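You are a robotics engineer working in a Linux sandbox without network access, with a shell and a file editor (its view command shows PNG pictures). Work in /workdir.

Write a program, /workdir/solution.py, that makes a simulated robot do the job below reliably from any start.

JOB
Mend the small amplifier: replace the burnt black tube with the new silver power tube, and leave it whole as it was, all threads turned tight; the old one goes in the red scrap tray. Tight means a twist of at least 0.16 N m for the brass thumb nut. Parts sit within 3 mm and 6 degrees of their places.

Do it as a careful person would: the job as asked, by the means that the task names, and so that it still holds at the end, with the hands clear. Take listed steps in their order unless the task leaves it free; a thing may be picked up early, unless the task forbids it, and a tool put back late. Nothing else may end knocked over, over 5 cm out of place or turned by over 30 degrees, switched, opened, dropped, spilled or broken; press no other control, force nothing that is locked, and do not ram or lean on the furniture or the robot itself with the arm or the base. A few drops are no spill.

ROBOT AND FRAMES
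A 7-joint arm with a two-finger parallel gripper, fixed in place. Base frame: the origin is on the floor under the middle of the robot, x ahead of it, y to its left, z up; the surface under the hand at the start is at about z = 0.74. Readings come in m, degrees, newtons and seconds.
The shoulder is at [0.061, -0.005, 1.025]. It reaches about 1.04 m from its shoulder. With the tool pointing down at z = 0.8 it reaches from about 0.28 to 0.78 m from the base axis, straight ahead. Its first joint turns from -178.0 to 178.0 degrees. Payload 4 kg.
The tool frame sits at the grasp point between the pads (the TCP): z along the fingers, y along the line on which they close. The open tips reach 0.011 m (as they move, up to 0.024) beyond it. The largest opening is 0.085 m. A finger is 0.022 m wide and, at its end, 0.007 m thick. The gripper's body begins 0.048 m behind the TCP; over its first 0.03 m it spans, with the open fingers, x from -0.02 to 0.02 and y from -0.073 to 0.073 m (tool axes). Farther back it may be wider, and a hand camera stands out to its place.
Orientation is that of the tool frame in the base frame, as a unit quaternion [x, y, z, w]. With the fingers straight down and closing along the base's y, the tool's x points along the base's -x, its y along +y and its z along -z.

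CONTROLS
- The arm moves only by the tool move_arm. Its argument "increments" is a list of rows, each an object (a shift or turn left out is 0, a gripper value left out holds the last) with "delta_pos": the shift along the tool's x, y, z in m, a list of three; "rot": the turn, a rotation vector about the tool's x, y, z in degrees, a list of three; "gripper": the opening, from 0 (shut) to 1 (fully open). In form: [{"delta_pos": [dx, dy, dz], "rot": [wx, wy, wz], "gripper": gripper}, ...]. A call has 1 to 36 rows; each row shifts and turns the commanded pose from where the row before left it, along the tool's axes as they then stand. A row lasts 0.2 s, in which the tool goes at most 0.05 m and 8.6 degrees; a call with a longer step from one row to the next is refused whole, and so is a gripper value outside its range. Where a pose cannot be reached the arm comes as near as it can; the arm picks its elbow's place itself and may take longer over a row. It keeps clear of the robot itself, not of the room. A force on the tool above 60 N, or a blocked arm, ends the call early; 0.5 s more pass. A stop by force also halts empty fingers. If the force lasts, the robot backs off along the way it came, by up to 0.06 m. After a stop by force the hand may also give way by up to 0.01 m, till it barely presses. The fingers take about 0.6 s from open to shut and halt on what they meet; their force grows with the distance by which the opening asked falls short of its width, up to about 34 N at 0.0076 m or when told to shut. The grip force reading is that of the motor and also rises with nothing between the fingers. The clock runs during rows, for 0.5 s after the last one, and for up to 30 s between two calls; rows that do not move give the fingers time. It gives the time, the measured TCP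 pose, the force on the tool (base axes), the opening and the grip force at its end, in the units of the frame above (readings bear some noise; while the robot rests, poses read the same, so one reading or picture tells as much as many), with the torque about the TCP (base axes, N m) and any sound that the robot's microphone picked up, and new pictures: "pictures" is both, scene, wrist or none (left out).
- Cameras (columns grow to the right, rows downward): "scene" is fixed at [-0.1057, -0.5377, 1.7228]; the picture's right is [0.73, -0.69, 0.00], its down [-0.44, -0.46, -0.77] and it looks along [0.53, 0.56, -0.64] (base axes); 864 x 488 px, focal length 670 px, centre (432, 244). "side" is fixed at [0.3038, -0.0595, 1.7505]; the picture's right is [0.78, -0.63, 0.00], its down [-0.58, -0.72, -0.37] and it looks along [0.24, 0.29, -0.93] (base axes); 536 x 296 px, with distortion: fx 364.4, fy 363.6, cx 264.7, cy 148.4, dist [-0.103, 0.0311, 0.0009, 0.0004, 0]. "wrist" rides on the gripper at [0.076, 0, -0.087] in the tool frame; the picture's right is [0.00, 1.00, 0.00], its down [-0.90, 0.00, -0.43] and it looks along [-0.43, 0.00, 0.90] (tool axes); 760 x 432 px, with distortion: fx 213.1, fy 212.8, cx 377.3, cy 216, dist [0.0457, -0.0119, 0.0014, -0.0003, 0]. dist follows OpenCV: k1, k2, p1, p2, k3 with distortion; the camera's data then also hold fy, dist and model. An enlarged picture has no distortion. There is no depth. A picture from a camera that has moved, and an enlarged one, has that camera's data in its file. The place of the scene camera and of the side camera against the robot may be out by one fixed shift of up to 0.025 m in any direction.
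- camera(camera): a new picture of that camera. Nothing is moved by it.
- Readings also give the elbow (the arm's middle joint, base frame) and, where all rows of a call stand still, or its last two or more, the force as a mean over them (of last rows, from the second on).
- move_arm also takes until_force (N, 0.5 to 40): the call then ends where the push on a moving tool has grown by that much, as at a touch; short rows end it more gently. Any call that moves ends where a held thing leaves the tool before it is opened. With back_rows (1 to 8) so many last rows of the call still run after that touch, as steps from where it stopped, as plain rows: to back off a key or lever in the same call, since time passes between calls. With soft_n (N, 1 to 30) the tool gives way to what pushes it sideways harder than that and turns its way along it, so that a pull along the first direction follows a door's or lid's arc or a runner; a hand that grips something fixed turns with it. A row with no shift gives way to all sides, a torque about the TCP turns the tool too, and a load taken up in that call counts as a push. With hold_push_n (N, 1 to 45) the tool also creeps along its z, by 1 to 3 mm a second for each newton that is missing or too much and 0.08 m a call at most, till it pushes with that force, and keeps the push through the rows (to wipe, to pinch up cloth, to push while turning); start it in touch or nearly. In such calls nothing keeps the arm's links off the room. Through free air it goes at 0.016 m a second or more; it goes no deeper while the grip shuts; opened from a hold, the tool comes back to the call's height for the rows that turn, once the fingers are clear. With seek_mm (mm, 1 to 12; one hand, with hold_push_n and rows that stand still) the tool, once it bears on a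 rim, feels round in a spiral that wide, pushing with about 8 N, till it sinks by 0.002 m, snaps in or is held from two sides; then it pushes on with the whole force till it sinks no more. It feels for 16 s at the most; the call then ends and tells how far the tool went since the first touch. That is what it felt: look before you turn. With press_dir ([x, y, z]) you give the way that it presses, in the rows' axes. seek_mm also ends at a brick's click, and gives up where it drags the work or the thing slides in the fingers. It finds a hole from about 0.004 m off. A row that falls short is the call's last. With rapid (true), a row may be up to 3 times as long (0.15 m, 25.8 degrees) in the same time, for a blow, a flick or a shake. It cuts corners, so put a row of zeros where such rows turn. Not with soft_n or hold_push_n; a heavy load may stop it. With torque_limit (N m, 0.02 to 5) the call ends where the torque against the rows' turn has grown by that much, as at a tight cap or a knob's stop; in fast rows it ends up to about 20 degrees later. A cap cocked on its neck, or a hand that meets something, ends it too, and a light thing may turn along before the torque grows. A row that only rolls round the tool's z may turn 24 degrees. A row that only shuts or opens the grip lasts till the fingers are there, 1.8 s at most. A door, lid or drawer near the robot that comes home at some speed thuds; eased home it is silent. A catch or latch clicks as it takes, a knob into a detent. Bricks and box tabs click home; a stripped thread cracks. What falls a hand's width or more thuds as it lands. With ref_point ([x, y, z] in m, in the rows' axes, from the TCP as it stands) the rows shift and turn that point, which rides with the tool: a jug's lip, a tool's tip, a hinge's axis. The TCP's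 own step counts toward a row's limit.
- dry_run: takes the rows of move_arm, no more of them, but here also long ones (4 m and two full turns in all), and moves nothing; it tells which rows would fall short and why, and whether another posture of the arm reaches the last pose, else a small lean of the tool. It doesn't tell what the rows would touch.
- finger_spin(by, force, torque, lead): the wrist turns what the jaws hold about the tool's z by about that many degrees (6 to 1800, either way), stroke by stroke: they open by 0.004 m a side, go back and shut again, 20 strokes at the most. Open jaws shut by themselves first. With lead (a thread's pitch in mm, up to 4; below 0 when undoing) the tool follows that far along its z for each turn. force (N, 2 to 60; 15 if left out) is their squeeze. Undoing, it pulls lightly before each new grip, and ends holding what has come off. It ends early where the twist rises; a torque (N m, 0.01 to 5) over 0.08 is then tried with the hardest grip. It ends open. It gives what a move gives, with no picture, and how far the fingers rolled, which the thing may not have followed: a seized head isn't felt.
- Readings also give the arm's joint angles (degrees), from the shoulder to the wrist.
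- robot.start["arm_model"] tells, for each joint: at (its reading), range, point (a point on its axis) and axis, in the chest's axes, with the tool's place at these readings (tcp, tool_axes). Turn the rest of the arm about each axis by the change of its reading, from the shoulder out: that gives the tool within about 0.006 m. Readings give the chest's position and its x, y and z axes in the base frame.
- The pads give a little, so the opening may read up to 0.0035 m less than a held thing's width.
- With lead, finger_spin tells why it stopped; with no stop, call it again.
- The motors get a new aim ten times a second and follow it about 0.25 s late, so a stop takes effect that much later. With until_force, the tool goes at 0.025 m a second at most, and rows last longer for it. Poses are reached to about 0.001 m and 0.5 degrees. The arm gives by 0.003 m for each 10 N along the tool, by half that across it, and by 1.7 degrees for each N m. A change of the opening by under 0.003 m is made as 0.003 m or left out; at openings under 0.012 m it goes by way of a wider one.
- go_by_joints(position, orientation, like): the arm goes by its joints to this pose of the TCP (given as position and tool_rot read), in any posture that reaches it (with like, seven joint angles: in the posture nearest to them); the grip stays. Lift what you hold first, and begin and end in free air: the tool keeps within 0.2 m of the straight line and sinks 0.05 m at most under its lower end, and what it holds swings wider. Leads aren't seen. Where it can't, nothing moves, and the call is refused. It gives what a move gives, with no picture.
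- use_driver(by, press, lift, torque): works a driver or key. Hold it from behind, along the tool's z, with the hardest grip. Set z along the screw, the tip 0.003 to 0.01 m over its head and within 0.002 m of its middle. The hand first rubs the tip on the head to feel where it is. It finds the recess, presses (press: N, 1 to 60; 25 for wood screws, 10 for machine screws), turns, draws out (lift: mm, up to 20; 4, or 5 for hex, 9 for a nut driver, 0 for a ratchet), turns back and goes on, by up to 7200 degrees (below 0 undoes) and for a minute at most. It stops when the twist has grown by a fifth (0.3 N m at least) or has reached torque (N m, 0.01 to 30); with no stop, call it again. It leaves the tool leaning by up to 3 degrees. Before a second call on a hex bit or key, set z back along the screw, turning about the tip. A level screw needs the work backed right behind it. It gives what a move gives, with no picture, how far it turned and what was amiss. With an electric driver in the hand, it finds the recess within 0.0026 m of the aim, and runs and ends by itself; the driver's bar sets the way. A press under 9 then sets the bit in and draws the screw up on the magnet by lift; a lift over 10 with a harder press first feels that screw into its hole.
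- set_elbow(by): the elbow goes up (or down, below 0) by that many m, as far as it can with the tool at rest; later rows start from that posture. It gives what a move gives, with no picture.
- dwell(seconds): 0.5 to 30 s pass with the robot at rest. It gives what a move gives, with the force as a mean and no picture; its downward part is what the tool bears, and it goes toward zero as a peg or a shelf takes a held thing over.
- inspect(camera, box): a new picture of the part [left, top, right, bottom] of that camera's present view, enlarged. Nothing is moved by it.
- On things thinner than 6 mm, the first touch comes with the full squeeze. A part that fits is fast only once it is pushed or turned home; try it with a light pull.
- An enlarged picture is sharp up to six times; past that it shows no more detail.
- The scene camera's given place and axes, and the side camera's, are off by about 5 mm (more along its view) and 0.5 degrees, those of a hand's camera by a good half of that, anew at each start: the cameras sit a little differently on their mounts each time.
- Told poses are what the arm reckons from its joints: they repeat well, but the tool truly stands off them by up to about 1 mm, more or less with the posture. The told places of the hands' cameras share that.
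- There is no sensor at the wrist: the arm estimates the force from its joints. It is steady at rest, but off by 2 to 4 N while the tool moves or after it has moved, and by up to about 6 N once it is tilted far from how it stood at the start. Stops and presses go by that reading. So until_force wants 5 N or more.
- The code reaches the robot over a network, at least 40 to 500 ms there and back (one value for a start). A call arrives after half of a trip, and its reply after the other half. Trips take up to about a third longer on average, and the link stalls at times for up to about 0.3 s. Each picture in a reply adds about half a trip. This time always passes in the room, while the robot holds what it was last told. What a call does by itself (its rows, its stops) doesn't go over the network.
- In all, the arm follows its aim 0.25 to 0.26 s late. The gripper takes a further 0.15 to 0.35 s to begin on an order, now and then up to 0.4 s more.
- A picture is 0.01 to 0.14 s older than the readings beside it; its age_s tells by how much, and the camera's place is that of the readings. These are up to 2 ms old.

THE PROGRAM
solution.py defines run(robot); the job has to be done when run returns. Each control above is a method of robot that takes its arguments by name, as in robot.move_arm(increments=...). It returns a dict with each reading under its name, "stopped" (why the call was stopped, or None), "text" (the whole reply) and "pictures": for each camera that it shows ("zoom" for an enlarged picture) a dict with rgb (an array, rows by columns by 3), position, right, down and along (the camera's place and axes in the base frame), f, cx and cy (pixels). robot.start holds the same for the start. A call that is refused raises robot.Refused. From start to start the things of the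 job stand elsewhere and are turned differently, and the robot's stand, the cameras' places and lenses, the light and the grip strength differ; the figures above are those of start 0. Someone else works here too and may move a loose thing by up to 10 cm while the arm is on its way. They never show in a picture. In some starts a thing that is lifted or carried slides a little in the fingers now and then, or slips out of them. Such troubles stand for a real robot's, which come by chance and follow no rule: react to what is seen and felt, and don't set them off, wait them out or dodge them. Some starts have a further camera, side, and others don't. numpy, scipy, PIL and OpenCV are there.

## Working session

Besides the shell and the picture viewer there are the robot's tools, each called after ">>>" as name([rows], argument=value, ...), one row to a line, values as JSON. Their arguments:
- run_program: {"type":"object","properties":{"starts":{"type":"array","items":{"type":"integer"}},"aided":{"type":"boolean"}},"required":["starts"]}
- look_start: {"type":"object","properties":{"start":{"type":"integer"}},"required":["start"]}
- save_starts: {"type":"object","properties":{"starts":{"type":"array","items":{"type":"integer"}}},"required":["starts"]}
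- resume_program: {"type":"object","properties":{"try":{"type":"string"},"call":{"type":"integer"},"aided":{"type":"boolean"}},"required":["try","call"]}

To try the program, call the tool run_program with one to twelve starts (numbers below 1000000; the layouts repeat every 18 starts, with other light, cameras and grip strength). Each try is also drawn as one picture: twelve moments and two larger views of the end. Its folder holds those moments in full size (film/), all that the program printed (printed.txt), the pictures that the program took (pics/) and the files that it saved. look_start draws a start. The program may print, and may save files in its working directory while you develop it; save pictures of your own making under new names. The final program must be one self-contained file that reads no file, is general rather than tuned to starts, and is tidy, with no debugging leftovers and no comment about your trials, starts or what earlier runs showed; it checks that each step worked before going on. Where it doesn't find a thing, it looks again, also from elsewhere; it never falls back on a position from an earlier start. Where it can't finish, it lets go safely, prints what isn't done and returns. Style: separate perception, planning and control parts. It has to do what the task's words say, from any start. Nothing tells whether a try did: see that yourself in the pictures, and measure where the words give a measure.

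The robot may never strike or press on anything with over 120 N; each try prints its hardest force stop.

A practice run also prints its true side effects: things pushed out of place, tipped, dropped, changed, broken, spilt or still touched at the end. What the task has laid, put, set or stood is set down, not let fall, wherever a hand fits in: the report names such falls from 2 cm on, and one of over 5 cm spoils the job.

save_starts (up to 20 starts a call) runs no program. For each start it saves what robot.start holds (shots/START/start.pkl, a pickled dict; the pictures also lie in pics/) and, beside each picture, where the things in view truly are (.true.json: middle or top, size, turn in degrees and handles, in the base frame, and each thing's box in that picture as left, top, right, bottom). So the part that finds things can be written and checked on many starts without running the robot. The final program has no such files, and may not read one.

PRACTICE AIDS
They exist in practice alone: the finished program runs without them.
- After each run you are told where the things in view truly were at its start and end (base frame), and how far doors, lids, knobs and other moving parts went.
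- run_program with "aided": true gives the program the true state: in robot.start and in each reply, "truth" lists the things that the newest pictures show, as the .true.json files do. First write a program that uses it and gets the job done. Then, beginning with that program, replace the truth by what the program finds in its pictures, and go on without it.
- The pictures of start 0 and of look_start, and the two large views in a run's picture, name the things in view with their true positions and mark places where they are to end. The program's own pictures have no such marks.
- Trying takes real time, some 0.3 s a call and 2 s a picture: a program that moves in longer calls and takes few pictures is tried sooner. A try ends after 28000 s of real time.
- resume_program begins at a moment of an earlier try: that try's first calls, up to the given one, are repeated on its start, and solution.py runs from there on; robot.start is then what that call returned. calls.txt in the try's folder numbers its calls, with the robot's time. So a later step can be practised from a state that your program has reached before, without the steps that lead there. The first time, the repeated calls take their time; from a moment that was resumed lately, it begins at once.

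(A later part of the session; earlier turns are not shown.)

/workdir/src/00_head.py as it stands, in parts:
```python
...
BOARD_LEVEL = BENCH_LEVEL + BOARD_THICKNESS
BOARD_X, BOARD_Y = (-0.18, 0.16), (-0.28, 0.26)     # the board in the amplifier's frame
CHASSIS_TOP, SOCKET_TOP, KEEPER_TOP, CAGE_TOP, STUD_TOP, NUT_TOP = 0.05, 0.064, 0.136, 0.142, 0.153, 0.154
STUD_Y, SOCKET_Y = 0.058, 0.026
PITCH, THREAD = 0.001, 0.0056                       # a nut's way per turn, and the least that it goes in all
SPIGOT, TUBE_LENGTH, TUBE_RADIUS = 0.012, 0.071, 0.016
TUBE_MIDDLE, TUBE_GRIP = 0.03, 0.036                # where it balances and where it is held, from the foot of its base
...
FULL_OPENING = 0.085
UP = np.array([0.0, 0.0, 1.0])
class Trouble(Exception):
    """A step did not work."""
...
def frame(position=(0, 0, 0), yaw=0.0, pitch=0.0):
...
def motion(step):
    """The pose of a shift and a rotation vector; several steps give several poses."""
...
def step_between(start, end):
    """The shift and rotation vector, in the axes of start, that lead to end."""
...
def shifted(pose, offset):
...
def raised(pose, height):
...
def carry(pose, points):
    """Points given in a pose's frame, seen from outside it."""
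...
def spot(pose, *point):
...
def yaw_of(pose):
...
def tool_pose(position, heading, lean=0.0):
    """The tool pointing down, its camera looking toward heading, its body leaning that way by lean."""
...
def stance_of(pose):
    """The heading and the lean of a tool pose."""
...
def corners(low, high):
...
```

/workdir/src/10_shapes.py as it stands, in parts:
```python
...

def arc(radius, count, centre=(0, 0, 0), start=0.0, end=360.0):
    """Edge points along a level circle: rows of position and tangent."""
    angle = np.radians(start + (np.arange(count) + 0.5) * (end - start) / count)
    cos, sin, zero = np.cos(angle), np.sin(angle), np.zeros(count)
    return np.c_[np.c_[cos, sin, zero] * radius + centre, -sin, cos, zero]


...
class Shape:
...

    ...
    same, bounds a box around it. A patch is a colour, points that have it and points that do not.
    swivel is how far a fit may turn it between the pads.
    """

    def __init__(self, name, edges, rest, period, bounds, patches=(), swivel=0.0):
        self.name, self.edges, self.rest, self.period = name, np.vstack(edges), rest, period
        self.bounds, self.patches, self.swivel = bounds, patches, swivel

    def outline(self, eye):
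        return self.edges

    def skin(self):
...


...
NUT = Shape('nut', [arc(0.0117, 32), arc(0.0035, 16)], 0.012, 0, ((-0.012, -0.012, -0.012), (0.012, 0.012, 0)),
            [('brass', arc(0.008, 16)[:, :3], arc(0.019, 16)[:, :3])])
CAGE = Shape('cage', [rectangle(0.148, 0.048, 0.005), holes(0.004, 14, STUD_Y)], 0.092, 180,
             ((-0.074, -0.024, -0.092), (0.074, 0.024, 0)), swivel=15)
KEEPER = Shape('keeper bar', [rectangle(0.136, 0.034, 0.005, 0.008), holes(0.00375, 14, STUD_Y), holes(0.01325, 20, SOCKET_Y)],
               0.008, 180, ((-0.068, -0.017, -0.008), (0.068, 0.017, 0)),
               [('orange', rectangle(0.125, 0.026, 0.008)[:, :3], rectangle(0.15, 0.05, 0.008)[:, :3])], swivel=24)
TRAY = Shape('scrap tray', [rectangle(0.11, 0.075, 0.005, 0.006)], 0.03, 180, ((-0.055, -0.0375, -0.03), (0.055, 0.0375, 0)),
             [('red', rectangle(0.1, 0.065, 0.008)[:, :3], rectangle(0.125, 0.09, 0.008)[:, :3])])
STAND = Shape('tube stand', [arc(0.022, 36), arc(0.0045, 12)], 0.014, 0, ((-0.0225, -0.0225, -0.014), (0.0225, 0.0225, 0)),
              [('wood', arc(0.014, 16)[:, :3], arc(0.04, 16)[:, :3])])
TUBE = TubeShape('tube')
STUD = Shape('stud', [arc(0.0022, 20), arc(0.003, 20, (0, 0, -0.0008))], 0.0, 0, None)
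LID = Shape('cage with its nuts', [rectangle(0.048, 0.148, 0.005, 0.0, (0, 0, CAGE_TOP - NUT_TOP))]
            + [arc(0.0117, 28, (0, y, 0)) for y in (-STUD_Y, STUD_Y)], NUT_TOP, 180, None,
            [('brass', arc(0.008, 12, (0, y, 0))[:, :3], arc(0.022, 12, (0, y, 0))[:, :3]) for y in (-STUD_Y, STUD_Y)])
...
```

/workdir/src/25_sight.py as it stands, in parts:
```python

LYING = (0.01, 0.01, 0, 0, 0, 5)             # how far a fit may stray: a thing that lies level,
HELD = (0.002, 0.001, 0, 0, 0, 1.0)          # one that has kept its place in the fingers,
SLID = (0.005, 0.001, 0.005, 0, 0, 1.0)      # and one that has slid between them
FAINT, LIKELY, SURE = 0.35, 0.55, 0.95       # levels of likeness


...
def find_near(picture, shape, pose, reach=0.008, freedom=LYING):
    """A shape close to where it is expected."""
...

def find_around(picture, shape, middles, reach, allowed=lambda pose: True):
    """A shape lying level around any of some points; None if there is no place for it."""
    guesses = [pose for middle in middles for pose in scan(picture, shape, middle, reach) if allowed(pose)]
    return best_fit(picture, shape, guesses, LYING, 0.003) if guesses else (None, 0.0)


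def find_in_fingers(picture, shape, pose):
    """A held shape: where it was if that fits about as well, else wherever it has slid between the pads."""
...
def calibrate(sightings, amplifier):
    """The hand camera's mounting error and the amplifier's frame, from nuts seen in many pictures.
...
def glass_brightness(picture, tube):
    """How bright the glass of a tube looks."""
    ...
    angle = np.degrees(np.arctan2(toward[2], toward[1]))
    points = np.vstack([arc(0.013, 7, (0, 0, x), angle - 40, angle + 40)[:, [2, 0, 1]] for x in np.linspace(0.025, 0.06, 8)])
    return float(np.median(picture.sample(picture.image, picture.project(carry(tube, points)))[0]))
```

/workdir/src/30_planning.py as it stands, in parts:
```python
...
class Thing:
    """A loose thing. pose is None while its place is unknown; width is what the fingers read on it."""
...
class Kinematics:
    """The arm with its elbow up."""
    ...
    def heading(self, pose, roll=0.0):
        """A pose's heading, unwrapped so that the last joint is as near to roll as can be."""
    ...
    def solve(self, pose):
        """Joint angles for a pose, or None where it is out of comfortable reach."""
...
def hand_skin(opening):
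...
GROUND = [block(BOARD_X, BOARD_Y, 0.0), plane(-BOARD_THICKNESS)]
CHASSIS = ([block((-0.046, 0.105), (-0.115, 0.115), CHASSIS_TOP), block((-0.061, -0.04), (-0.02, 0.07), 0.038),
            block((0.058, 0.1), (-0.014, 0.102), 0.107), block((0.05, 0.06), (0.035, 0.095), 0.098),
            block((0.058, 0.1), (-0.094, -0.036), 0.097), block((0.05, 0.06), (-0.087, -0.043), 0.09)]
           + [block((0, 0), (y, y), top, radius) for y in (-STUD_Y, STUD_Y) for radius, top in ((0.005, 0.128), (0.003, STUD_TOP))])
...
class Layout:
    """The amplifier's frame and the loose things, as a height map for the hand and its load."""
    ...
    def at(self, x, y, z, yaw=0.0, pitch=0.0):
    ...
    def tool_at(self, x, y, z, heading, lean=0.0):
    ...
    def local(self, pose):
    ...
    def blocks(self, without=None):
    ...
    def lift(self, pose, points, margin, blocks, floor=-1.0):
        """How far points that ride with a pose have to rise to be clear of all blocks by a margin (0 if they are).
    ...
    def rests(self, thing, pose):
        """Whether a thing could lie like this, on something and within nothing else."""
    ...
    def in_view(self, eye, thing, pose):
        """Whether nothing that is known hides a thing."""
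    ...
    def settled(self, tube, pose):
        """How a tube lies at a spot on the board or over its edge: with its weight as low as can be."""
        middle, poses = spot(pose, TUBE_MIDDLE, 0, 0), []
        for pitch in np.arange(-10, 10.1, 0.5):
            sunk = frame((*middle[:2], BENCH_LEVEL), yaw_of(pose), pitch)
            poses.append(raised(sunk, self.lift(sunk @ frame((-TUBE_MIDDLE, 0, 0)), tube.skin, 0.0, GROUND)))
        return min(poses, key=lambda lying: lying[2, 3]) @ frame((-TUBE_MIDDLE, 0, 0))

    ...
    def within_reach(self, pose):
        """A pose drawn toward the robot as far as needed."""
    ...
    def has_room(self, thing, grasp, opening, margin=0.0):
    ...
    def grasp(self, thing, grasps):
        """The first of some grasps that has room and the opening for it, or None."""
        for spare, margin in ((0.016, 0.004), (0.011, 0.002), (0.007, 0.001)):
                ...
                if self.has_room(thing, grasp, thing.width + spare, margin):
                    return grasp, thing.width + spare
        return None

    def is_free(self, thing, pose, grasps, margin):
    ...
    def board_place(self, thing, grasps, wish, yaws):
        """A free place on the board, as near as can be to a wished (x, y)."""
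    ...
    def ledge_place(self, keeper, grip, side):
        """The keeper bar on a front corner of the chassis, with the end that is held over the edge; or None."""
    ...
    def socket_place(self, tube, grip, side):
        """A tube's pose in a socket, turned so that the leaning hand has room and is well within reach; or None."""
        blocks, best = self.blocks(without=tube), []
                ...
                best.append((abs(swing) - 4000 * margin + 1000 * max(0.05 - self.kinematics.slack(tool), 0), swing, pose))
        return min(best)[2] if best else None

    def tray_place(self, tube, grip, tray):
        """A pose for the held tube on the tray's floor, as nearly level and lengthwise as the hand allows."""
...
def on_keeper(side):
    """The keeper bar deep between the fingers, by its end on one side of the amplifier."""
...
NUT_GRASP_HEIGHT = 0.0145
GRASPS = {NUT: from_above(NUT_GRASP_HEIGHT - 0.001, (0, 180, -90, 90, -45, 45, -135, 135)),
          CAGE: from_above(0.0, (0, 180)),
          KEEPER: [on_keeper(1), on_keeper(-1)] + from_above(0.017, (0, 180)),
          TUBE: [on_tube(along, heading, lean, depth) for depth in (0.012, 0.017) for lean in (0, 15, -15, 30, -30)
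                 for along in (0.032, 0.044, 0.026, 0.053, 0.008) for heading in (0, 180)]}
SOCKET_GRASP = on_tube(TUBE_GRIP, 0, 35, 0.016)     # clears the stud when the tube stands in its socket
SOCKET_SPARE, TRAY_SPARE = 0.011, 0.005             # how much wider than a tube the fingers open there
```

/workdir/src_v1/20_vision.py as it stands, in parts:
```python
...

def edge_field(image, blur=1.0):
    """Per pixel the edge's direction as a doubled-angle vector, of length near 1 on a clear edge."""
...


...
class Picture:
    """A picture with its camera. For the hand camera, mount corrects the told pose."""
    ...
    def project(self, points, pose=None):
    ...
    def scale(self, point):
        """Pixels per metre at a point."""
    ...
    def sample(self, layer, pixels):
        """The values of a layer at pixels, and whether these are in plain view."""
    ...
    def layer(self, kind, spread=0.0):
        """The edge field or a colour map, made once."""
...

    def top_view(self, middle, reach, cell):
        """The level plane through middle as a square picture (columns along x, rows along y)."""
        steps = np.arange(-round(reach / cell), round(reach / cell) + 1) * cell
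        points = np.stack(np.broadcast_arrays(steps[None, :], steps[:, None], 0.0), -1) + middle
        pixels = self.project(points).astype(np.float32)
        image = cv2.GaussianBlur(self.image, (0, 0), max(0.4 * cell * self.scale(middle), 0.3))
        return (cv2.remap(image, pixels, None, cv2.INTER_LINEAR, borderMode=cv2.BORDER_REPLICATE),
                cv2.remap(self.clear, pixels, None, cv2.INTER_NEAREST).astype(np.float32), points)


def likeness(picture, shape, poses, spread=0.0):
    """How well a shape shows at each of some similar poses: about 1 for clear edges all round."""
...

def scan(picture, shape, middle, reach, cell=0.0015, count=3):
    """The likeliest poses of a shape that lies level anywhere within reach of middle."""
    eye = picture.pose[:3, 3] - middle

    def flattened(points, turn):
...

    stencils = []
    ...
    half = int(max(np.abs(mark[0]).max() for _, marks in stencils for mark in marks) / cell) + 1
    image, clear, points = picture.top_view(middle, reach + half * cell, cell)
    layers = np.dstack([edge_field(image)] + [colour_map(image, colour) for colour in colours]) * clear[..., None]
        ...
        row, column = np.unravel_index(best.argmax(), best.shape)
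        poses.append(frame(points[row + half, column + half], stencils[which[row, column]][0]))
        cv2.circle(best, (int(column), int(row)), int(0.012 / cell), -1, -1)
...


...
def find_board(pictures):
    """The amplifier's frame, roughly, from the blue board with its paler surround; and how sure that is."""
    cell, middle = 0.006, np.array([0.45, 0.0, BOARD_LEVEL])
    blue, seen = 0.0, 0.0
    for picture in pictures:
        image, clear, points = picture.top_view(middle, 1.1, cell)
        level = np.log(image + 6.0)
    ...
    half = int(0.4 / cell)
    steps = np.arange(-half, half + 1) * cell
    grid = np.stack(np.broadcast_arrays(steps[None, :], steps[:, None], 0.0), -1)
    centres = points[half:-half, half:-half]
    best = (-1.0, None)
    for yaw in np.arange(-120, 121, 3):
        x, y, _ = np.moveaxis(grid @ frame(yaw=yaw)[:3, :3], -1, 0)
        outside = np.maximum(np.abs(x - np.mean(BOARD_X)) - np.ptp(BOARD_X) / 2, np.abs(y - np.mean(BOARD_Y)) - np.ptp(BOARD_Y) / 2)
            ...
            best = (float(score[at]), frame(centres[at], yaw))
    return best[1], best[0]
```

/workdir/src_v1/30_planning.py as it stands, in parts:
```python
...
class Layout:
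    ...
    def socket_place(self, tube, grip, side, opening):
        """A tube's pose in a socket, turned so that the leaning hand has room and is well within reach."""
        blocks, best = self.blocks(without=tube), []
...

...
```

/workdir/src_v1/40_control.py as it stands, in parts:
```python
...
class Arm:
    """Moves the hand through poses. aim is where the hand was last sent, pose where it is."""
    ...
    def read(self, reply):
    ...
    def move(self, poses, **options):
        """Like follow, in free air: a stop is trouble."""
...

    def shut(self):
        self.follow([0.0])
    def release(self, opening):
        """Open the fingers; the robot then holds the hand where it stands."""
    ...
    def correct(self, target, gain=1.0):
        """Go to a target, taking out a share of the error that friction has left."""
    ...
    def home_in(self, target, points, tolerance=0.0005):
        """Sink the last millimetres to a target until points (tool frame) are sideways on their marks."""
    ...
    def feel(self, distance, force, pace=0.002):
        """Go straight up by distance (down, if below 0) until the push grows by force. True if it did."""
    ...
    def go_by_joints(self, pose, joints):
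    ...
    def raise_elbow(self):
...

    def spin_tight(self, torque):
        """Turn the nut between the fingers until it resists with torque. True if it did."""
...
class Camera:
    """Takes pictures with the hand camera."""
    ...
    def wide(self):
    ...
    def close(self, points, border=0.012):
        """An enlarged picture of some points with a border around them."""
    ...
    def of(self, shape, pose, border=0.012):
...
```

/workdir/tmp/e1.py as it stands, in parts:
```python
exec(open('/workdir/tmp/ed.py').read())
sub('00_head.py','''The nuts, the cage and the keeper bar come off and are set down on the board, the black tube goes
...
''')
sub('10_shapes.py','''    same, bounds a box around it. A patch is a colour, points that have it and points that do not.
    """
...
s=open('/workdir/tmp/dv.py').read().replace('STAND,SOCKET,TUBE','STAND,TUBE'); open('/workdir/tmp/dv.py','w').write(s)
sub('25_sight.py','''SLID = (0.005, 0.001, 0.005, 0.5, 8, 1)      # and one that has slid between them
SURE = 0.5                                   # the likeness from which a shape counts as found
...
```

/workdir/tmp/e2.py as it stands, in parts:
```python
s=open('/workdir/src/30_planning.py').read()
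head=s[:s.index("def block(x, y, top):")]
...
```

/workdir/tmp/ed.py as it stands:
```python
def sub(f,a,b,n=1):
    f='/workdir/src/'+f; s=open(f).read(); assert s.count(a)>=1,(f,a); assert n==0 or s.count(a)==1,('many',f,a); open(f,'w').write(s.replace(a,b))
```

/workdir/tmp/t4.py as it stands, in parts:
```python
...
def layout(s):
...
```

```bash
cd /workdir && cat > src/50_job.py <<'EOF'

# ======================================================================================
# The job: looking about
# ======================================================================================

ATTEMPTS = 4
WIDE_BERTH, NARROW_BERTH = 0.014, 0.006     # how far the hand and its load keep off things on their way
# Views are x, y, z, heading and lean of the tool in the amplifier's frame.
OVERVIEWS = [(-0.04, -0.01, 0.31, -180), (-0.08, -0.17, 0.24, -180), (-0.08, 0.15, 0.24, -180), (-0.12, -0.05, 0.27, -90), (-0.12, 0.05, 0.27, -270)]
NUT_VIEWS = [(0, 0, 0.26, -180), (0, 0, 0.2, -180), (0, 0, 0.2, -270), (0, 0, 0.245, -270, -40),
             (0, 0, 0.26, -90), (0, 0, 0.245, -90, -40), (0, 0, 0.2, -90)]
TUBE_VIEWS = [(-0.09, -0.06, 0.2, -90), (-0.09, 0.06, 0.2, -270), (-0.13, -0.04, 0.17, -90)]


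class Survey:
    """Keeps track of the things, and takes the hand camera to where it sees them."""

    def __init__(self, robot):
        self.robot, self.arm = robot, Arm(robot)
        self.camera, self.layout = Camera(robot, self.arm), Layout(Kinematics(robot.start))
        self.nuts = {1: Thing('left nut', NUT, 0.0235), -1: Thing('right nut', NUT, 0.0235)}
        self.tubes = {1: Thing('left tube', TUBE, 0.0295), -1: Thing('right tube', TUBE, 0.0295)}
        self.cage, self.keeper = Thing('cage', CAGE, 0.048), Thing('keeper bar', KEEPER, 0.0335)
        self.new_tube, self.tray, self.stand = Thing('silver tube', TUBE, 0.0295), Thing('scrap tray', TRAY), Thing('stand', STAND)
        self.layout.things = [*self.nuts.values(), *self.tubes.values(), self.cage, self.keeper, self.new_tube, self.tray, self.stand]
        self.mounted = set()            # the things that sit on their studs or in their sockets
        self.held = self.grip = None    # the thing in the fingers, and its pose in the tool frame
        self.burnt_side = None          # 1 for the left, -1 for the right

    def seat(self, thing):
        """The pose of a part in its place on the amplifier."""
        for side in (1, -1):
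            if thing is self.nuts[side]:
                return self.layout.at(0, side * STUD_Y, NUT_TOP)
            if thing is self.tubes[side]:
                return self.layout.at(0, side * SOCKET_Y, SOCKET_TOP, -90 * side, -90)
        return self.layout.at(0, 0, CAGE_TOP if thing is self.cage else KEEPER_TOP, -90)

    def enter_parts(self):
        self.mounted = {*self.nuts.values(), *self.tubes.values(), self.cage, self.keeper}
        for thing in self.mounted:
            thing.pose = self.seat(thing)

    def bulk(self, opening=None):
        """Points on the hand and its load, in the tool frame."""
        points = [hand_skin(round(width, 3)) for width in (self.arm.opening, opening) if width is not None]
        return np.vstack(points + ([carry(self.grip, self.held.skin)] if self.held else []))

    def travel(self, target, opening=None, berth=WIDE_BERTH):
        """Take the hand and its load over everything to a target."""
        self.arm.raise_elbow()
        self.arm.aim = self.arm.pose
        path = self.layout.path(self.arm.pose, self.arm.joints[6], target, self.bulk(opening), berth)
        self.arm.move(path[:1] + ([] if opening is None else [opening]) + path[1:], pace=0.022 if self.held else 0.035)

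    def view_from(self, *view):
        opening = None if self.held else FULL_OPENING
        target = self.layout.within_reach(self.layout.tool_at(*view))
        self.travel(raised(target, self.layout.lift(target, self.bulk(opening), NARROW_BERTH, self.layout.blocks())), opening)

    def view_over(self, thing):
        x, y, z = self.layout.local(thing.pose)[:3, 3]
        self.view_from(x - 0.03, y, z + 0.09, -180)

    def find_amplifier(self):
        """Look down from near the robot, first where the first pictures suggest, until the nuts show."""
        guess = find_board([Picture(data, opening=self.arm.opening if name == 'wrist' else None)
                            for name, data in self.robot.start['pictures'].items()])
        first = np.clip(np.degrees(np.arctan2(guess[1, 3], guess[0, 3])), -50, 50)
        for bearing in (first, first / 3, -45, 0, 35):
            ahead = frame((0, 0, BOARD_LEVEL), bearing)
            lookout = ahead @ tool_pose((0.47, 0, 0.37), -180, 32)
            self.arm.go_by_joints(lookout, self.layout.kinematics.solve(lookout))
            rough, _ = find_around(self.camera.wide(), LID, [ahead @ frame((0.6, 0, 0))], 0.25)
            lid, score = find_near(self.camera.of(LID, rough, 0.04), LID, rough)
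            if score > LID.likely:
                away = lid[:3, 0] @ lid[:3, 3] > 0
                self.layout.amplifier = frame((*lid[:2, 3], BOARD_LEVEL), yaw_of(lid) + (0 if away else 180))
                self.enter_parts()
                return
        raise Trouble('the amplifier was not found')

    def measure_amplifier(self):
        """See the nuts from all sides, which tells both the amplifier's place and the camera's."""
        sightings, miss = [], np.inf
        for view in NUT_VIEWS:
            self.view_from(*view)
            lid = self.layout.at(0, 0, NUT_TOP)
            picture = self.camera.of(LID, lid, 0.004)
            lid, _ = find_near(picture, LID, lid, 0.01, (0.01, 0.01, 0.005, 0, 0, 5))
            for side in (1, -1):
                nut, score = find_near(picture, NUT, lid @ frame((0, side * STUD_Y, 0)), 0.002, AFLOAT)
                if score > LIKELY:
                    sightings.append((picture, (0, side * STUD_Y, NUT_TOP), picture.project(nut[:3, 3])))
            if len(sightings) >= 2:
                self.camera.mount, self.layout.amplifier, miss = calibrate(sightings, raised(lid, BOARD_LEVEL - lid[2, 3]))
        if len(sightings) < 8 or miss > 0.001:
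            raise Trouble('the nuts were not seen well enough')
        self.enter_parts()

    def fit_lying(self, picture, thing, pose):
        """The pose of a thing that lies near a guess, and its likeness."""
        pose, score = find_near(picture, thing.shape, pose, 0.012)
        return find_near(picture, TUBE, self.layout.settled(thing, pose)) if thing.shape is TUBE else (pose, score)

    def pick_out(self, picture, thing):
        """The likeliest pose of a loose thing in an overview, and its likeness."""
        def allowed(pose):
            return self.layout.rests(thing, pose) and self.layout.in_view(picture.pose[:3, 3], thing, pose)

        grounds = [self.layout.at(x, y, 0) for x in (-0.13, 0.07) for y in (-0.22, -0.01, 0.2)]
        if thing.shape in (NUT, KEEPER, TUBE):
            grounds.append(self.layout.at(0.03, 0, CHASSIS_TOP))
        if thing.shape is NUT and self.cage.pose is not None:
            grounds.append(self.cage.pose)
        pose, score = find_around(picture, thing.shape, grounds, 0.11, allowed)
        return self.fit_lying(picture, thing, pose) if score > LIKELY and thing.shape is TUBE else (pose, score)

    def search(self, things):
        """Look over the whole board, from further places as long as a thing has not shown clearly."""
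        scores = {thing: thing.shape.likely for thing in things}
        for thing in things:
            thing.pose = None
        for view in OVERVIEWS:
            self.view_from(*view)
            picture = self.camera.close(carry(self.layout.amplifier, corners(*np.transpose([BOARD_X, BOARD_Y, (0, 0)]))), 0.05)
            for thing in things:
                pose, score = self.pick_out(picture, thing) if scores[thing] < SURE else (None, 0.0)
                if score > scores[thing]:
                    thing.pose, scores[thing] = pose, score
            if min(scores.values()) >= SURE:
                break
        for thing in things:
            if thing.pose is None and thing is not self.stand:
                raise Trouble(f'the {thing.name} was not found')

    def confirm(self, thing):
        """Look again at a thing below the hand. True if it is still where it was thought to be."""
        before = thing.pose
        pose, score = self.fit_lying(self.camera.of(thing.shape, before, 0.018), thing, before)
        if score > thing.shape.likely:
            thing.pose = pose
            return np.linalg.norm(pose[:3, 3] - before[:3, 3]) < 0.005
        if thing not in self.mounted:
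            thing.pose = None
        return thing in self.mounted

    def find_stud(self, side):
        """The tip of a stud, as seen from where the hand is; its reckoned place if it does not show."""
        expected = self.layout.at(0, side * STUD_Y, STUD_TOP)
        pose, score = find_near(self.camera.of(STUD, expected), STUD, expected, 0.003, (0.002, 0.002, 0.0002, 0, 0, 0))
        return pose[:3, 3] if score > FAINT else expected[:3, 3]

    def measure_studs(self, heading):
        """Look at the studs past the held part, and set the amplifier's frame by them."""
        self.view_from(-0.075, 0.055 * np.sin(np.radians(heading)), STUD_TOP + 0.04 + self.held.shape.rest, heading)
        left, right = self.find_stud(1), self.find_stud(-1)
        if abs(np.linalg.norm(left - right) - 2 * STUD_Y) < 0.001:
            middle = np.r_[(left + right)[:2] / 2, self.layout.amplifier[2, 3]]
            self.layout.amplifier = frame(middle, np.degrees(np.arctan2(*(left - right)[1::-1])) - 90)

    def find_burnt_tube(self):
        for view in TUBE_VIEWS:
            self.view_from(*view)
            picture = self.camera.close(np.vstack([carry(tube.pose, tube.skin) for tube in self.tubes.values()]))
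            brightness = {side: glass_brightness(picture, tube.pose) for side, tube in self.tubes.items()}
            side = min(brightness, key=brightness.get)
            if brightness[-side] + 5 > 2 * (brightness[side] + 5):
                self.burnt_side, self.tubes[side].name = side, 'black tube'
                return
        raise Trouble('neither tube looks burnt')

    def tray_is_filled(self):
        if self.tray.pose is None:
            self.search([self.tray])
        self.view_over(self.tray)
        return covered_share(self.camera.of(TRAY, self.tray.pose), self.tray.pose) > 0.12

    def fingers_are_on(self, thing):
        return abs(self.arm.opening - thing.width) < 0.004

    def check_grip(self):
        """Measure how the held thing sits in the fingers, and give its pose."""
        thing, expected = self.held, self.arm.pose @ self.grip
        if not self.fingers_are_on(thing):
            raise Trouble(f'the {thing.name} is not in the fingers')
        pose, score = find_in_fingers(self.camera.of(thing.shape, expected, 0.014), thing.shape, expected)
        if score > FAINT:
            self.grip = np.linalg.inv(self.arm.pose) @ pose
        return self.arm.pose @ self.grip


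# ======================================================================================
# The job: taking, setting down and fitting
# ======================================================================================

HOVER = 0.04            # over a grasp, with the finger tips above the thing
PROBES = [(0, 0), (0, 0), (1, 0), (-1, 0), (0, 1), (0, -1), (1, 1), (-1, -1), (1, -1), (-1, 1), (2, 0), (-2, 0)]


class Handling(Survey):
    """Moves single things."""

    def tool_for(self, pose):
        return pose @ np.linalg.inv(self.grip)

    def hold(self, thing):
        self.held, thing.pose = thing, None
        self.mounted.discard(thing)

    def let_go(self, pose, spare=0.014):
        self.arm.release(self.held.width + spare)
        self.held.pose, self.held = pose, None

    def reach_for(self, thing, grasps, berth):
        """Hover over a thing, following it if it has been moved. Gives the grasp, or None if none has room."""
        for _ in range(ATTEMPTS + 1):
            if thing.pose is None:
                self.search([thing])
            grasp, opening = self.layout.grasp(thing, grasps)
            if grasp is None:
                return None
            self.travel(raised(thing.pose @ grasp, HOVER), opening, berth)
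            self.arm.raise_elbow()
            if self.confirm(thing) and self.layout.has_room(thing, grasp, opening):
                return grasp
        raise Trouble(f'the {thing.name} does not stay in one place')

    def close_on(self, thing, grasp, height=HOVER):
        """Come down from a height over a grasp and shut the fingers."""
        target = thing.pose @ grasp
        self.arm.correct(raised(target, height - 0.006))
        self.arm.correct(raised(target, height - 0.008), 0.4)
        if self.arm.feel(0.008 - height, 9, 0.005):
            raise Trouble(f'the fingers met something over the {thing.name}')
        self.arm.correct(target, 0.4)
        error = step_between(target, self.arm.pose) * (1, 0, 1, 0, 1, 0)
        self.arm.shut()
        if not self.fingers_are_on(thing):
            self.arm.release(thing.width + 0.012)
            raise Trouble(f'the fingers did not close on the {thing.name}')
        self.grip = np.linalg.inv(grasp @ motion(error))
        if not thing.shape.period:
            self.grip = self.grip @ frame(yaw=stance_of(grasp)[0])

    def draw_up(self, thing, way, force):
        """Lift what the fingers have shut on; leave it where it was if it holds back with more than force."""
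        level = self.arm.pose[2, 3]
        if self.arm.feel(way, force, 0.004):
            self.arm.feel(level - self.arm.pose[2, 3], force, 0.004)
            self.arm.release(thing.width + 0.011)
            raise Trouble(f'the {thing.name} did not come up')

    def take_if_room(self, thing, grasps, berth=WIDE_BERTH):
        """Pick up a thing. False if the hand has no room for any of the grasps."""
        grasp = self.reach_for(thing, grasps, berth)
        if grasp is None:
            return False
        self.close_on(thing, grasp)
        self.draw_up(thing, STUD_TOP - KEEPER_TOP + 0.004 + thing.shape.rest if thing in self.mounted else 0.01, 18)
        self.hold(thing)
        self.check_grip()
        return True

    def take(self, thing, favourites=(), berth=WIDE_BERTH):
        if self.held is thing or self.take_if_room(thing, [*favourites, *GRASPS[thing.shape]], berth):
            return
        self.view_over(thing)
        self.confirm(thing)
        raise Trouble(f'the hand has no room around the {thing.name}')

    def set_down(self, pose, spare=0.014, height=0.02, berth=WIDE_BERTH):
        """Lower the held thing to a pose until it or the finger tips bear there, and let go."""
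        self.travel(raised(self.tool_for(pose), height), berth=berth)
        self.check_grip()
        self.arm.correct(raised(self.tool_for(pose), height - 0.003))
        touched = self.arm.feel(0.012 - height, 8, 0.005) or self.arm.feel(-0.017, 5.5)
        if not touched or not self.fingers_are_on(self.held) or (self.arm.pose @ self.grip)[2, 3] > pose[2, 3] + 0.015:
            raise Trouble(f'the {self.held.name} did not come to rest in its place')
        self.let_go(pose, spare)

    def park(self, wish, yaws=(0, 90, -90, 180), next_grasps=()):
        """Set the held thing down on the board, near a wished (x, y)."""
        self.set_down(self.layout.board_place(self.held, [np.linalg.inv(self.grip), *next_grasps], wish, yaws))

    def engage(self, pose, entry, marks):
        """Bring the held part's holes (marks) over the studs and a little way onto them.

        pose is where the part will sit, entry how far above that it first meets a stud.
        """
        for along, across in PROBES:
            self.check_grip()
            sideways = self.arm.pose[:3, 1]
            target = raised(shifted(pose, 0.0011 * (across * sideways + along * np.cross(sideways, UP))), entry + 0.0015)
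            self.arm.home_in(self.tool_for(target), carry(self.grip, marks))
            stopped = self.arm.feel(-0.0055, 6, 0.001)
            sunk = (carry(target, marks) - carry(self.check_grip(), marks))[:, 2].min()
            if sunk > (0.0042 if stopped else 0.0032):
                return
            self.arm.move([raised(self.arm.aim, 0.009)], pace=0.004)
        raise Trouble(f'the {self.held.name} did not go into its place')

    def is_fast(self):
        """Whether the thing in the fingers withstands a light pull. If it does not, it has been lifted."""
        gripping = self.arm.aim
        fast = self.arm.feel(0.008, 7, 0.001)
        if fast:
            self.arm.move([gripping])
        return fast


# ======================================================================================
# The job: its steps
# ======================================================================================

STROKE = 220.0                      # one turn of the wrist on a nut
ADVANCE = PITCH * STROKE / 360      # and the nut's way in it
TIGHT = 0.27                        # N m asked for, with room for the wrist's rough reading
PUSH_HOME = 26                      # N on a tube


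class Job(Handling):

    # ---- the nuts ----

    def rise(self, nut):
        return nut.pose[2, 3] - self.seat(nut)[2, 3]

    def over_stud(self, stud, height, roll):
        """The tool around a stud, its finger tips by height over their lowest; roll counts from the wrist's middle."""
        position = np.r_[stud[:2], self.layout.amplifier[2, 3] + NUT_TOP + NUT_GRASP_HEIGHT + height]
        return tool_pose(position, self.layout.kinematics.bearing(position) - 180 + roll)

    def come_to_nut(self, nut, roll):
        target = self.over_stud(nut.pose[:3, 3], 0.0, roll)
        self.travel(raised(target, 0.025), nut.width + 0.012)
        self.arm.correct(raised(target, 0.018))
        if self.arm.feel(-0.018, 9, 0.005):
            raise Trouble(f'the fingers met something over the {nut.name}')
        self.arm.correct(target)

    def wind(self, nut, height, roll):
        """Open around a nut and roll the wrist back."""
        kinematics, target = self.layout.kinematics, self.over_stud(nut.pose[:3, 3], height, roll)
        self.arm.release(nut.width + 0.01)
        turn = kinematics.heading(target, roll) - kinematics.heading(self.arm.pose, self.arm.joints[6])
        self.arm.move([self.arm.aim @ frame(yaw=-turn * share) for share in np.linspace(0, 1, int(abs(turn) / 23) + 2)[1:]], turn=23.5)
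        self.arm.correct(target, 0.7)

    def stroke(self, nut, way):
        """Wind the wrist back, grip and turn the nut: way is 1 to undo it, -1 to do it up."""
        self.wind(nut, ADVANCE * (0.5 - way / 2), -way * STROKE / 2)
        turn = [self.over_stud(nut.pose[:3, 3], ADVANCE * (0.5 + way * share), way * STROKE * share) for share in np.linspace(-0.4, 0.5, 10)]
        self.arm.move([0.0, *turn], turn=23.5)
        if not self.fingers_are_on(nut):
            raise Trouble(f'the fingers lost the {nut.name}')
        nut.pose = raised(nut.pose, way * ADVANCE)

    def comes_off(self, nut):
        """Pull lightly at a nut after a stroke, and keep it in hand if it is free."""
        depth = self.arm.pose[2, 3] - nut.pose[2, 3]
        if self.is_fast():
            return False
        self.grip = np.linalg.inv(tool_pose((0, 0, depth), 0))
        self.hold(nut)
        return True

    def unscrew(self, nut):
        self.come_to_nut(nut, -STROKE / 2)
        while self.rise(nut) < STUD_TOP - CAGE_TOP:
            self.stroke(nut, 1)
            if self.rise(nut) > THREAD and self.comes_off(nut):
                return
        raise Trouble(f'the {nut.name} does not come off')

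    def on_cage(self, side):
        """Where a nut lies while it is off."""
        return self.cage.pose @ frame((-side * 0.028, 0, NUT.rest))

    def remove_nut(self, side):
        nut = self.nuts[side]
        if nut in self.mounted:
            self.unscrew(nut)
        self.take(nut)
        self.set_down(self.on_cage(side), height=0.016, berth=NARROW_BERTH)

    def start_nut(self, side):
        """Set a nut on its stud and turn it until it has taken the thread."""
        nut, entry = self.nuts[side], STUD_TOP - CAGE_TOP
        hand = self.over_stud(self.seat(nut)[:3, 3], HOVER, STROKE / 2)
        self.travel(hand, None if self.held else nut.width + 0.016)
        pose = frame(np.r_[self.find_stud(side)[:2], self.seat(nut)[2, 3]], stance_of(hand)[0])
        self.take(nut, berth=NARROW_BERTH)
        self.travel(raised(self.tool_for(pose), entry + 0.008), berth=NARROW_BERTH)
        self.engage(pose, entry, np.array([(0, 0, -NUT.rest)]))
        self.arm.feel(-0.005, 5, 0.001)
        around = np.linalg.inv(pose) @ self.arm.aim
        self.arm.move([pose @ frame((0, 0, -ADVANCE * share), -STROKE * share) @ around for share in np.linspace(0, 1, 30)[1:]])
        self.let_go(raised(pose, THREAD - ADVANCE), 0.01)
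        self.mounted.add(nut)
        for _ in range(2):
            self.stroke(nut, -1)
        if self.comes_off(nut):
            raise Trouble(f'the {nut.name} did not take the thread')

    def fasten_nut(self, side):
        nut = self.nuts[side]
        if nut in self.mounted:
            self.come_to_nut(nut, STROKE / 2)
        else:
            self.start_nut(side)
        while self.rise(nut) > ADVANCE:
            self.stroke(nut, -1)
        for _ in range(ATTEMPTS):
            self.wind(nut, ADVANCE, 90)
            if self.arm.spin_tight(TIGHT):
                break
        else:
            raise Trouble(f'the {nut.name} does not get tight')
        self.arm.move([nut.width + 0.016, raised(self.arm.aim, 0.03)])
        pose, score = find_near(self.camera.of(NUT, nut.pose), NUT, raised(nut.pose, -self.rise(nut)), 0.004, AFLOAT)
        if score > NUT.likely and pose[2, 3] > self.seat(nut)[2, 3] + 0.0035:
            nut.pose = pose
            self.unscrew(nut)
            raise Trouble(f'the {nut.name} bound before it was down')

    # ---- the cage and the keeper bar ----

    def take_cage(self):
        self.take(self.cage)
        for nut in self.nuts.values():
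            nut.pose = None

    def enter_nuts(self):
        for side, nut in self.nuts.items():
            nut.pose = self.on_cage(side)

    def remove_cage(self):
        self.take_cage()
        self.park((-0.13, 0.17), (-90, 0, 180, 90))
        self.enter_nuts()

    def remove_keeper(self):
        side = -self.burnt_side
        self.take(self.keeper, [on_keeper(side)])
        ledge = self.layout.ledge_place(self.keeper, self.grip, side)
        if ledge is None:
            self.park((0.0, side * 0.23))
        else:
            self.set_down(ledge)

    def refit(self, thing, plate):
        """Put the held part back over the studs; plate is the thickness of its top."""
        self.measure_studs(stance_of(self.layout.local(self.tool_for(self.seat(thing))))[0])
        pose = self.seat(thing)
        proud = STUD_TOP - self.layout.local(pose)[2, 3]
        clear, entry = proud + thing.shape.rest + 0.008, proud + plate
        self.travel(raised(self.tool_for(pose), clear + 0.008))
        self.check_grip()
        self.arm.correct(raised(self.tool_for(pose), clear))
        if self.arm.feel(entry + 0.007 - clear, 8, 0.005):
            raise Trouble(f'the {thing.name} met something on its way down')
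        self.engage(pose, entry, np.array([(x, 0, 0) for x in (-STUD_Y, STUD_Y)]))
        self.arm.feel(-entry - 0.002, 9, 0.002)
        if np.abs(carry(self.check_grip(), thing.skin) - carry(pose, thing.skin))[:, 2].max() > 0.003:
            raise Trouble(f'the {thing.name} did not come down to its seat')
        self.let_go(pose)
        self.mounted.add(thing)

    def refit_keeper(self):
        self.take(self.keeper)
        self.refit(self.keeper, KEEPER.rest)

    def refit_cage(self):
        self.take_cage()
        self.refit(self.cage, 0.002)
        self.enter_nuts()

    # ---- the tubes ----

    def pull_tube(self, tube):
        tube.pose = self.layout.socket_place(tube, np.linalg.inv(SOCKET_GRASP), self.burnt_side)
        self.travel(raised(tube.pose @ SOCKET_GRASP, 0.075), tube.width + SOCKET_SPARE)
        self.arm.raise_elbow()
        self.close_on(tube, SOCKET_GRASP, 0.075)
        self.draw_up(tube, SPIGOT + 0.012, 35)
        if 'pop' not in self.arm.heard and self.is_fast():
            self.arm.release(tube.width + SOCKET_SPARE)
            raise Trouble(f'the {tube.name} did not leave its socket')
        self.hold(tube)

    def scrap_tube(self):
        tube = self.tubes[self.burnt_side]
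        if tube in self.mounted:
            self.pull_tube(tube)
        elif self.held is not tube and self.tray_is_filled():
            return
        self.take(tube)
        for _ in range(ATTEMPTS):
            if self.tray.pose is None:
                self.search([self.tray])
            self.travel(raised(self.tool_for(self.layout.tray_place(tube, self.grip, self.tray)), 0.075))
            if self.confirm(self.tray):
                break
        else:
            raise Trouble('the scrap tray does not stay in one place')
        self.check_grip()
        self.set_down(self.layout.tray_place(tube, self.grip, self.tray), TRAY_SPARE, 0.035)
        if not self.tray_is_filled():
            tube.pose = None
            raise Trouble(f'the {tube.name} is not in the scrap tray')

    def take_new_tube(self):
        """Take the silver tube with a leaning hand, after laying it elsewhere if there is no room for that."""
        tube = self.new_tube
        if self.held is tube or not self.take_if_room(tube, [SOCKET_GRASP]):
            self.take(tube)
            self.park((-0.11, -0.12), (180, -135, 135, -90, 90), [SOCKET_GRASP])
            if not self.take_if_room(tube, [SOCKET_GRASP]):
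                raise Trouble(f'the {tube.name} cannot be taken so that it goes in')

    def fit_tube(self):
        tube, side = self.new_tube, self.burnt_side
        self.take_new_tube()
        self.travel(raised(self.tool_for(self.layout.socket_place(tube, self.grip, side)), 0.11))
        self.arm.raise_elbow()
        self.check_grip()
        pose = self.layout.socket_place(tube, self.grip, side)
        self.arm.correct(raised(self.tool_for(pose), 0.11))
        if self.arm.feel(SPIGOT + 0.017 - 0.11, 8, 0.005):
            raise Trouble(f'the {tube.name} met something over its socket')
        self.arm.home_in(raised(self.tool_for(pose), SPIGOT + 0.01), carry(self.grip, np.array([(-SPIGOT, 0, 0)])))
        self.arm.feel(-0.009, 5)
        if not (self.arm.press_home(PUSH_HOME) or self.is_fast()):
            raise Trouble(f'the {tube.name} did not go home')
        self.let_go(pose, SOCKET_SPARE)
        self.mounted.add(tube)

    # ---- the whole ----

    def withdraw(self):
        self.view_from(-0.1, 0, 0.3, -180)

    def steps(self):
        return [('find the amplifier', self.find_amplifier),
                ('measure the amplifier', self.measure_amplifier),
                ('find the tray and the silver tube', lambda: self.search([self.tray, self.stand, self.new_tube])),
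                ('take off the left nut', lambda: self.remove_nut(1)),
                ('take off the right nut', lambda: self.remove_nut(-1)),
                ('take off the cage', self.remove_cage),
                ('tell the burnt tube', self.find_burnt_tube),
                ('take off the keeper bar', self.remove_keeper),
                ('put the black tube in the scrap tray', self.scrap_tube),
                ('fit the silver tube', self.fit_tube),
                ('put back the keeper bar', self.refit_keeper),
                ('put back the cage', self.refit_cage),
                ('tighten the right nut', lambda: self.fasten_nut(-1)),
                ('tighten the left nut', lambda: self.fasten_nut(1)),
                ('withdraw', self.withdraw)]

    def recover(self):
        """Let things come to rest, and note one that has left the fingers."""
        self.arm.rest()
        if self.held and not self.fingers_are_on(self.held):
            self.held = None

    def attempt(self, title, step):
        for _ in range(ATTEMPTS):
            try:
                step()
                return True
            except (Trouble, self.robot.Refused) as trouble:
                print(f'{title}: {trouble}')
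                self.recover()
        return False

    def stand_back(self):
        """Lay down what is held, on the board or else on whatever is below, and take the hand away."""
        if self.held and not self.attempt('lay down what is held', lambda: self.held and self.park((-0.11, 0.0))):
            self.arm.feel(-0.3, 6, 0.005)
            self.let_go(self.arm.pose @ self.grip)
        if self.layout.amplifier is not None:
            self.attempt('withdraw', self.withdraw)

    def run(self):
        steps = self.steps()
        for index, (title, step) in enumerate(steps):
            if not self.attempt(title, step):
                self.stand_back()
                print('Not done: ' + '; '.join(title for title, _ in steps[index:]))
                return
        print('The amplifier is mended.')


def run(robot):
    Job(robot).run()
EOF
cat > tmp/e3.py <<'EOF'
exec(open('/workdir/tmp/ed.py').read())
V='20_vision.py'
sub(V,'''    def top_view(self, middle, reach, cell):
        """The level plane through middle as a square picture (columns along x, rows along y)."""
        steps = np.arange(-round(reach / cell), round(reach / cell) + 1) * cell
        points = np.stack(np.broadcast_arrays(steps[None, :], steps[:, None], 0.0), -1) + middle
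        pixels = self.project(points).astype(np.float32)
        image = cv2.GaussianBlur(self.image, (0, 0), max(0.4 * cell * self.scale(middle), 0.3))
''','''    def top_view(self, plane, reach, cell):
        """The x-y plane of a pose as a square picture (columns along x, rows along y), what is clear in it, and its points."""
        points = carry(plane, grid(round(reach / cell), cell))
        pixels = self.project(points).astype(np.float32)
        image = cv2.GaussianBlur(self.image, (0, 0), max(0.4 * cell * self.scale(plane[:3, 3]), 0.3))
''')
sub(V,'''def edge_field(image''','''def grid(half, cell):
    """Points in the x-y plane, in rows and columns of 2 * half + 1 around the origin."""
    steps = np.arange(-half, half + 1) * cell
    return np.stack(np.broadcast_arrays(steps[None, :], steps[:, None], 0.0), -1)


def edge_field(image''')
sub(V,'''def scan(picture, shape, middle, reach, cell=0.0015, count=3):
    """The likeliest poses of a shape that lies level anywhere within reach of middle."""
    eye = picture.pose[:3, 3] - middle
''','''def scan(picture, shape, ground, reach, cell=0.0015, count=3):
    """The likeliest poses of a shape that lies anywhere on a square of ground, given by its middle's pose."""
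    plane = raised(ground, shape.rest)
    eye = spot(np.linalg.inv(plane), *picture.pose[:3, 3])
''')
sub(V,"picture.top_view(middle, reach + half * cell, cell)","picture.top_view(plane, reach + half * cell, cell)")
sub(V,"stencils[which[row, column]][0]))","yaw_of(plane) + stencils[which[row, column]][0]))")
sub(V,'''with its paler surround; and how sure that is."""
    cell, middle = 0.006, np.array([0.45, 0.0, BOARD_LEVEL])
    blue, seen = 0.0, 0.0
''','''with its paler surround."""
    cell, blue, seen = 0.006, 0.0, 0.0
''')
sub(V,"picture.top_view(middle, 1.1, cell)","picture.top_view(frame((0.45, 0.0, BOARD_LEVEL)), 1.1, cell)")
sub(V,'''    steps = np.arange(-half, half + 1) * cell
    grid = np.stack(np.broadcast_arrays(steps[None, :], steps[:, None], 0.0), -1)
    centres''','''    centres''')
sub(V,"np.moveaxis(grid @ frame","np.moveaxis(grid(half, cell) @ frame")
sub(V,"    return best[1], best[0]\n","    return best[1]\n")
S='25_sight.py'
sub(S,'''LYING = (0.01, 0.01, 0, 0, 0, 5)             # how far a fit may stray: a thing that lies level,
''','''LYING = (0.01, 0.01, 0, 0, 0, 5)             # how far a fit may stray: a thing that lies level,
AFLOAT = (0.003, 0.003, 0.003, 0, 0, 0)      # one whose height is not known,
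''')
sub(S,"FAINT, LIKELY, SURE = 0.35, 0.55, 0.95       # levels of likeness\n","")
sub(S,'''def find_around(picture, shape, middles, reach, allowed=lambda pose: True):
    """A shape lying level around any of some points; None if there is no place for it."""
    guesses = [pose for middle in middles for pose in scan(picture, shape, middle, reach) if allowed(pose)]''',
'''def find_around(picture, shape, grounds, reach, allowed=lambda pose: True):
    """A shape lying on any of some squares of ground; None if there is no place for it."""
    guesses = [pose for ground in grounds for pose in scan(picture, shape, ground, reach) if allowed(pose)]''')
sub(S,"np.linspace(0.025, 0.06, 8)","np.linspace(0.022, 0.046, 8)")
open('/workdir/src/'+S,'a').write('''

def covered_share(picture, tray):
    """How much of the tray's inside does not look red."""
    points = grid(9, 0.005)[4:-4].reshape(-1, 3) + (0, 0, -0.012)
    red, seen = picture.sample(picture.layer('red'), picture.project(carry(tray, points)))
    return float(((red < 0.3) & seen).sum() / max(seen.sum(), 1))
''')
H='10_shapes.py'
sub(H,'''def arc(radius, count''','''FAINT, LIKELY, SURE = 0.35, 0.55, 0.95      # levels of likeness between a shape and a picture


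def arc(radius, count''')
sub(H,'''    swivel is how far a fit may turn it between the pads.
''','''    swivel is how far a fit may turn it between the pads, likely the least likeness that counts.
''')
sub(H,'''        self.bounds, self.patches, self.swivel = bounds, patches, swivel
''','''        self.bounds, self.patches, self.swivel = bounds, patches, swivel
        self.likely = LIKELY + (0.2 if patches else 0.0)
''')
P='30_planning.py'
sub(P,'''        middle, poses = spot(pose, TUBE_MIDDLE, 0, 0), []
''','''        middle, poses = spot(pose, TUBE_MIDDLE, 0, 0), []
        ground = [obstacle for obstacle in GROUND + CHASSIS if obstacle.top < self.local(pose)[2, 3]]
''')
sub(P,"tube.skin, 0.0, GROUND)))","tube.skin, 0.0, ground)))")
sub(P,'''has room and the opening for it, or None."""''','''has room and the opening for it; twice None if none has."""''')
sub(P,'''                    return grasp, thing.width + spare
        return None
''','''                    return grasp, thing.width + spare
        return None, None
''')
sub(P,'''is well within reach; or None."""''','''is well within reach."""''')
sub(P,'''        return min(best)[2] if best else None
''','''        if not best:
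            raise Trouble('the hand has no room at the socket')
        return min(best)[2]
''')
C='40_control.py'
sub(C,'''    def shut(self):''','''    def rest(self):
        self.read(self.robot.dwell(seconds=1.0))
        self.aim = self.pose

    def shut(self):''')
sub(C,'''    def spin_tight(self''','''    def press_home(self, force):
        """Feel round for a hole below the held thing and push it in. True if it was heard to snap home."""
        self.read(self.robot.move_arm(increments=[{}] * 3, hold_push_n=force, seek_mm=5, press_dir=(-self.pose[2, :3]).tolist()))
        self.aim = self.pose
        return 'snap' in self.heard

    def spin_tight(self''')
EOF
cat tmp/ed.py; python3 tmp/e3.py && python3 build.py
```

```text
def sub(f,a,b,n=1):
    f='/workdir/src/'+f; s=open(f).read(); assert s.count(a)>=1,(f,a); assert n==0 or s.count(a)==1,('many',f,a); open(f,'w').write(s.replace(a,b))
1630 lines
```

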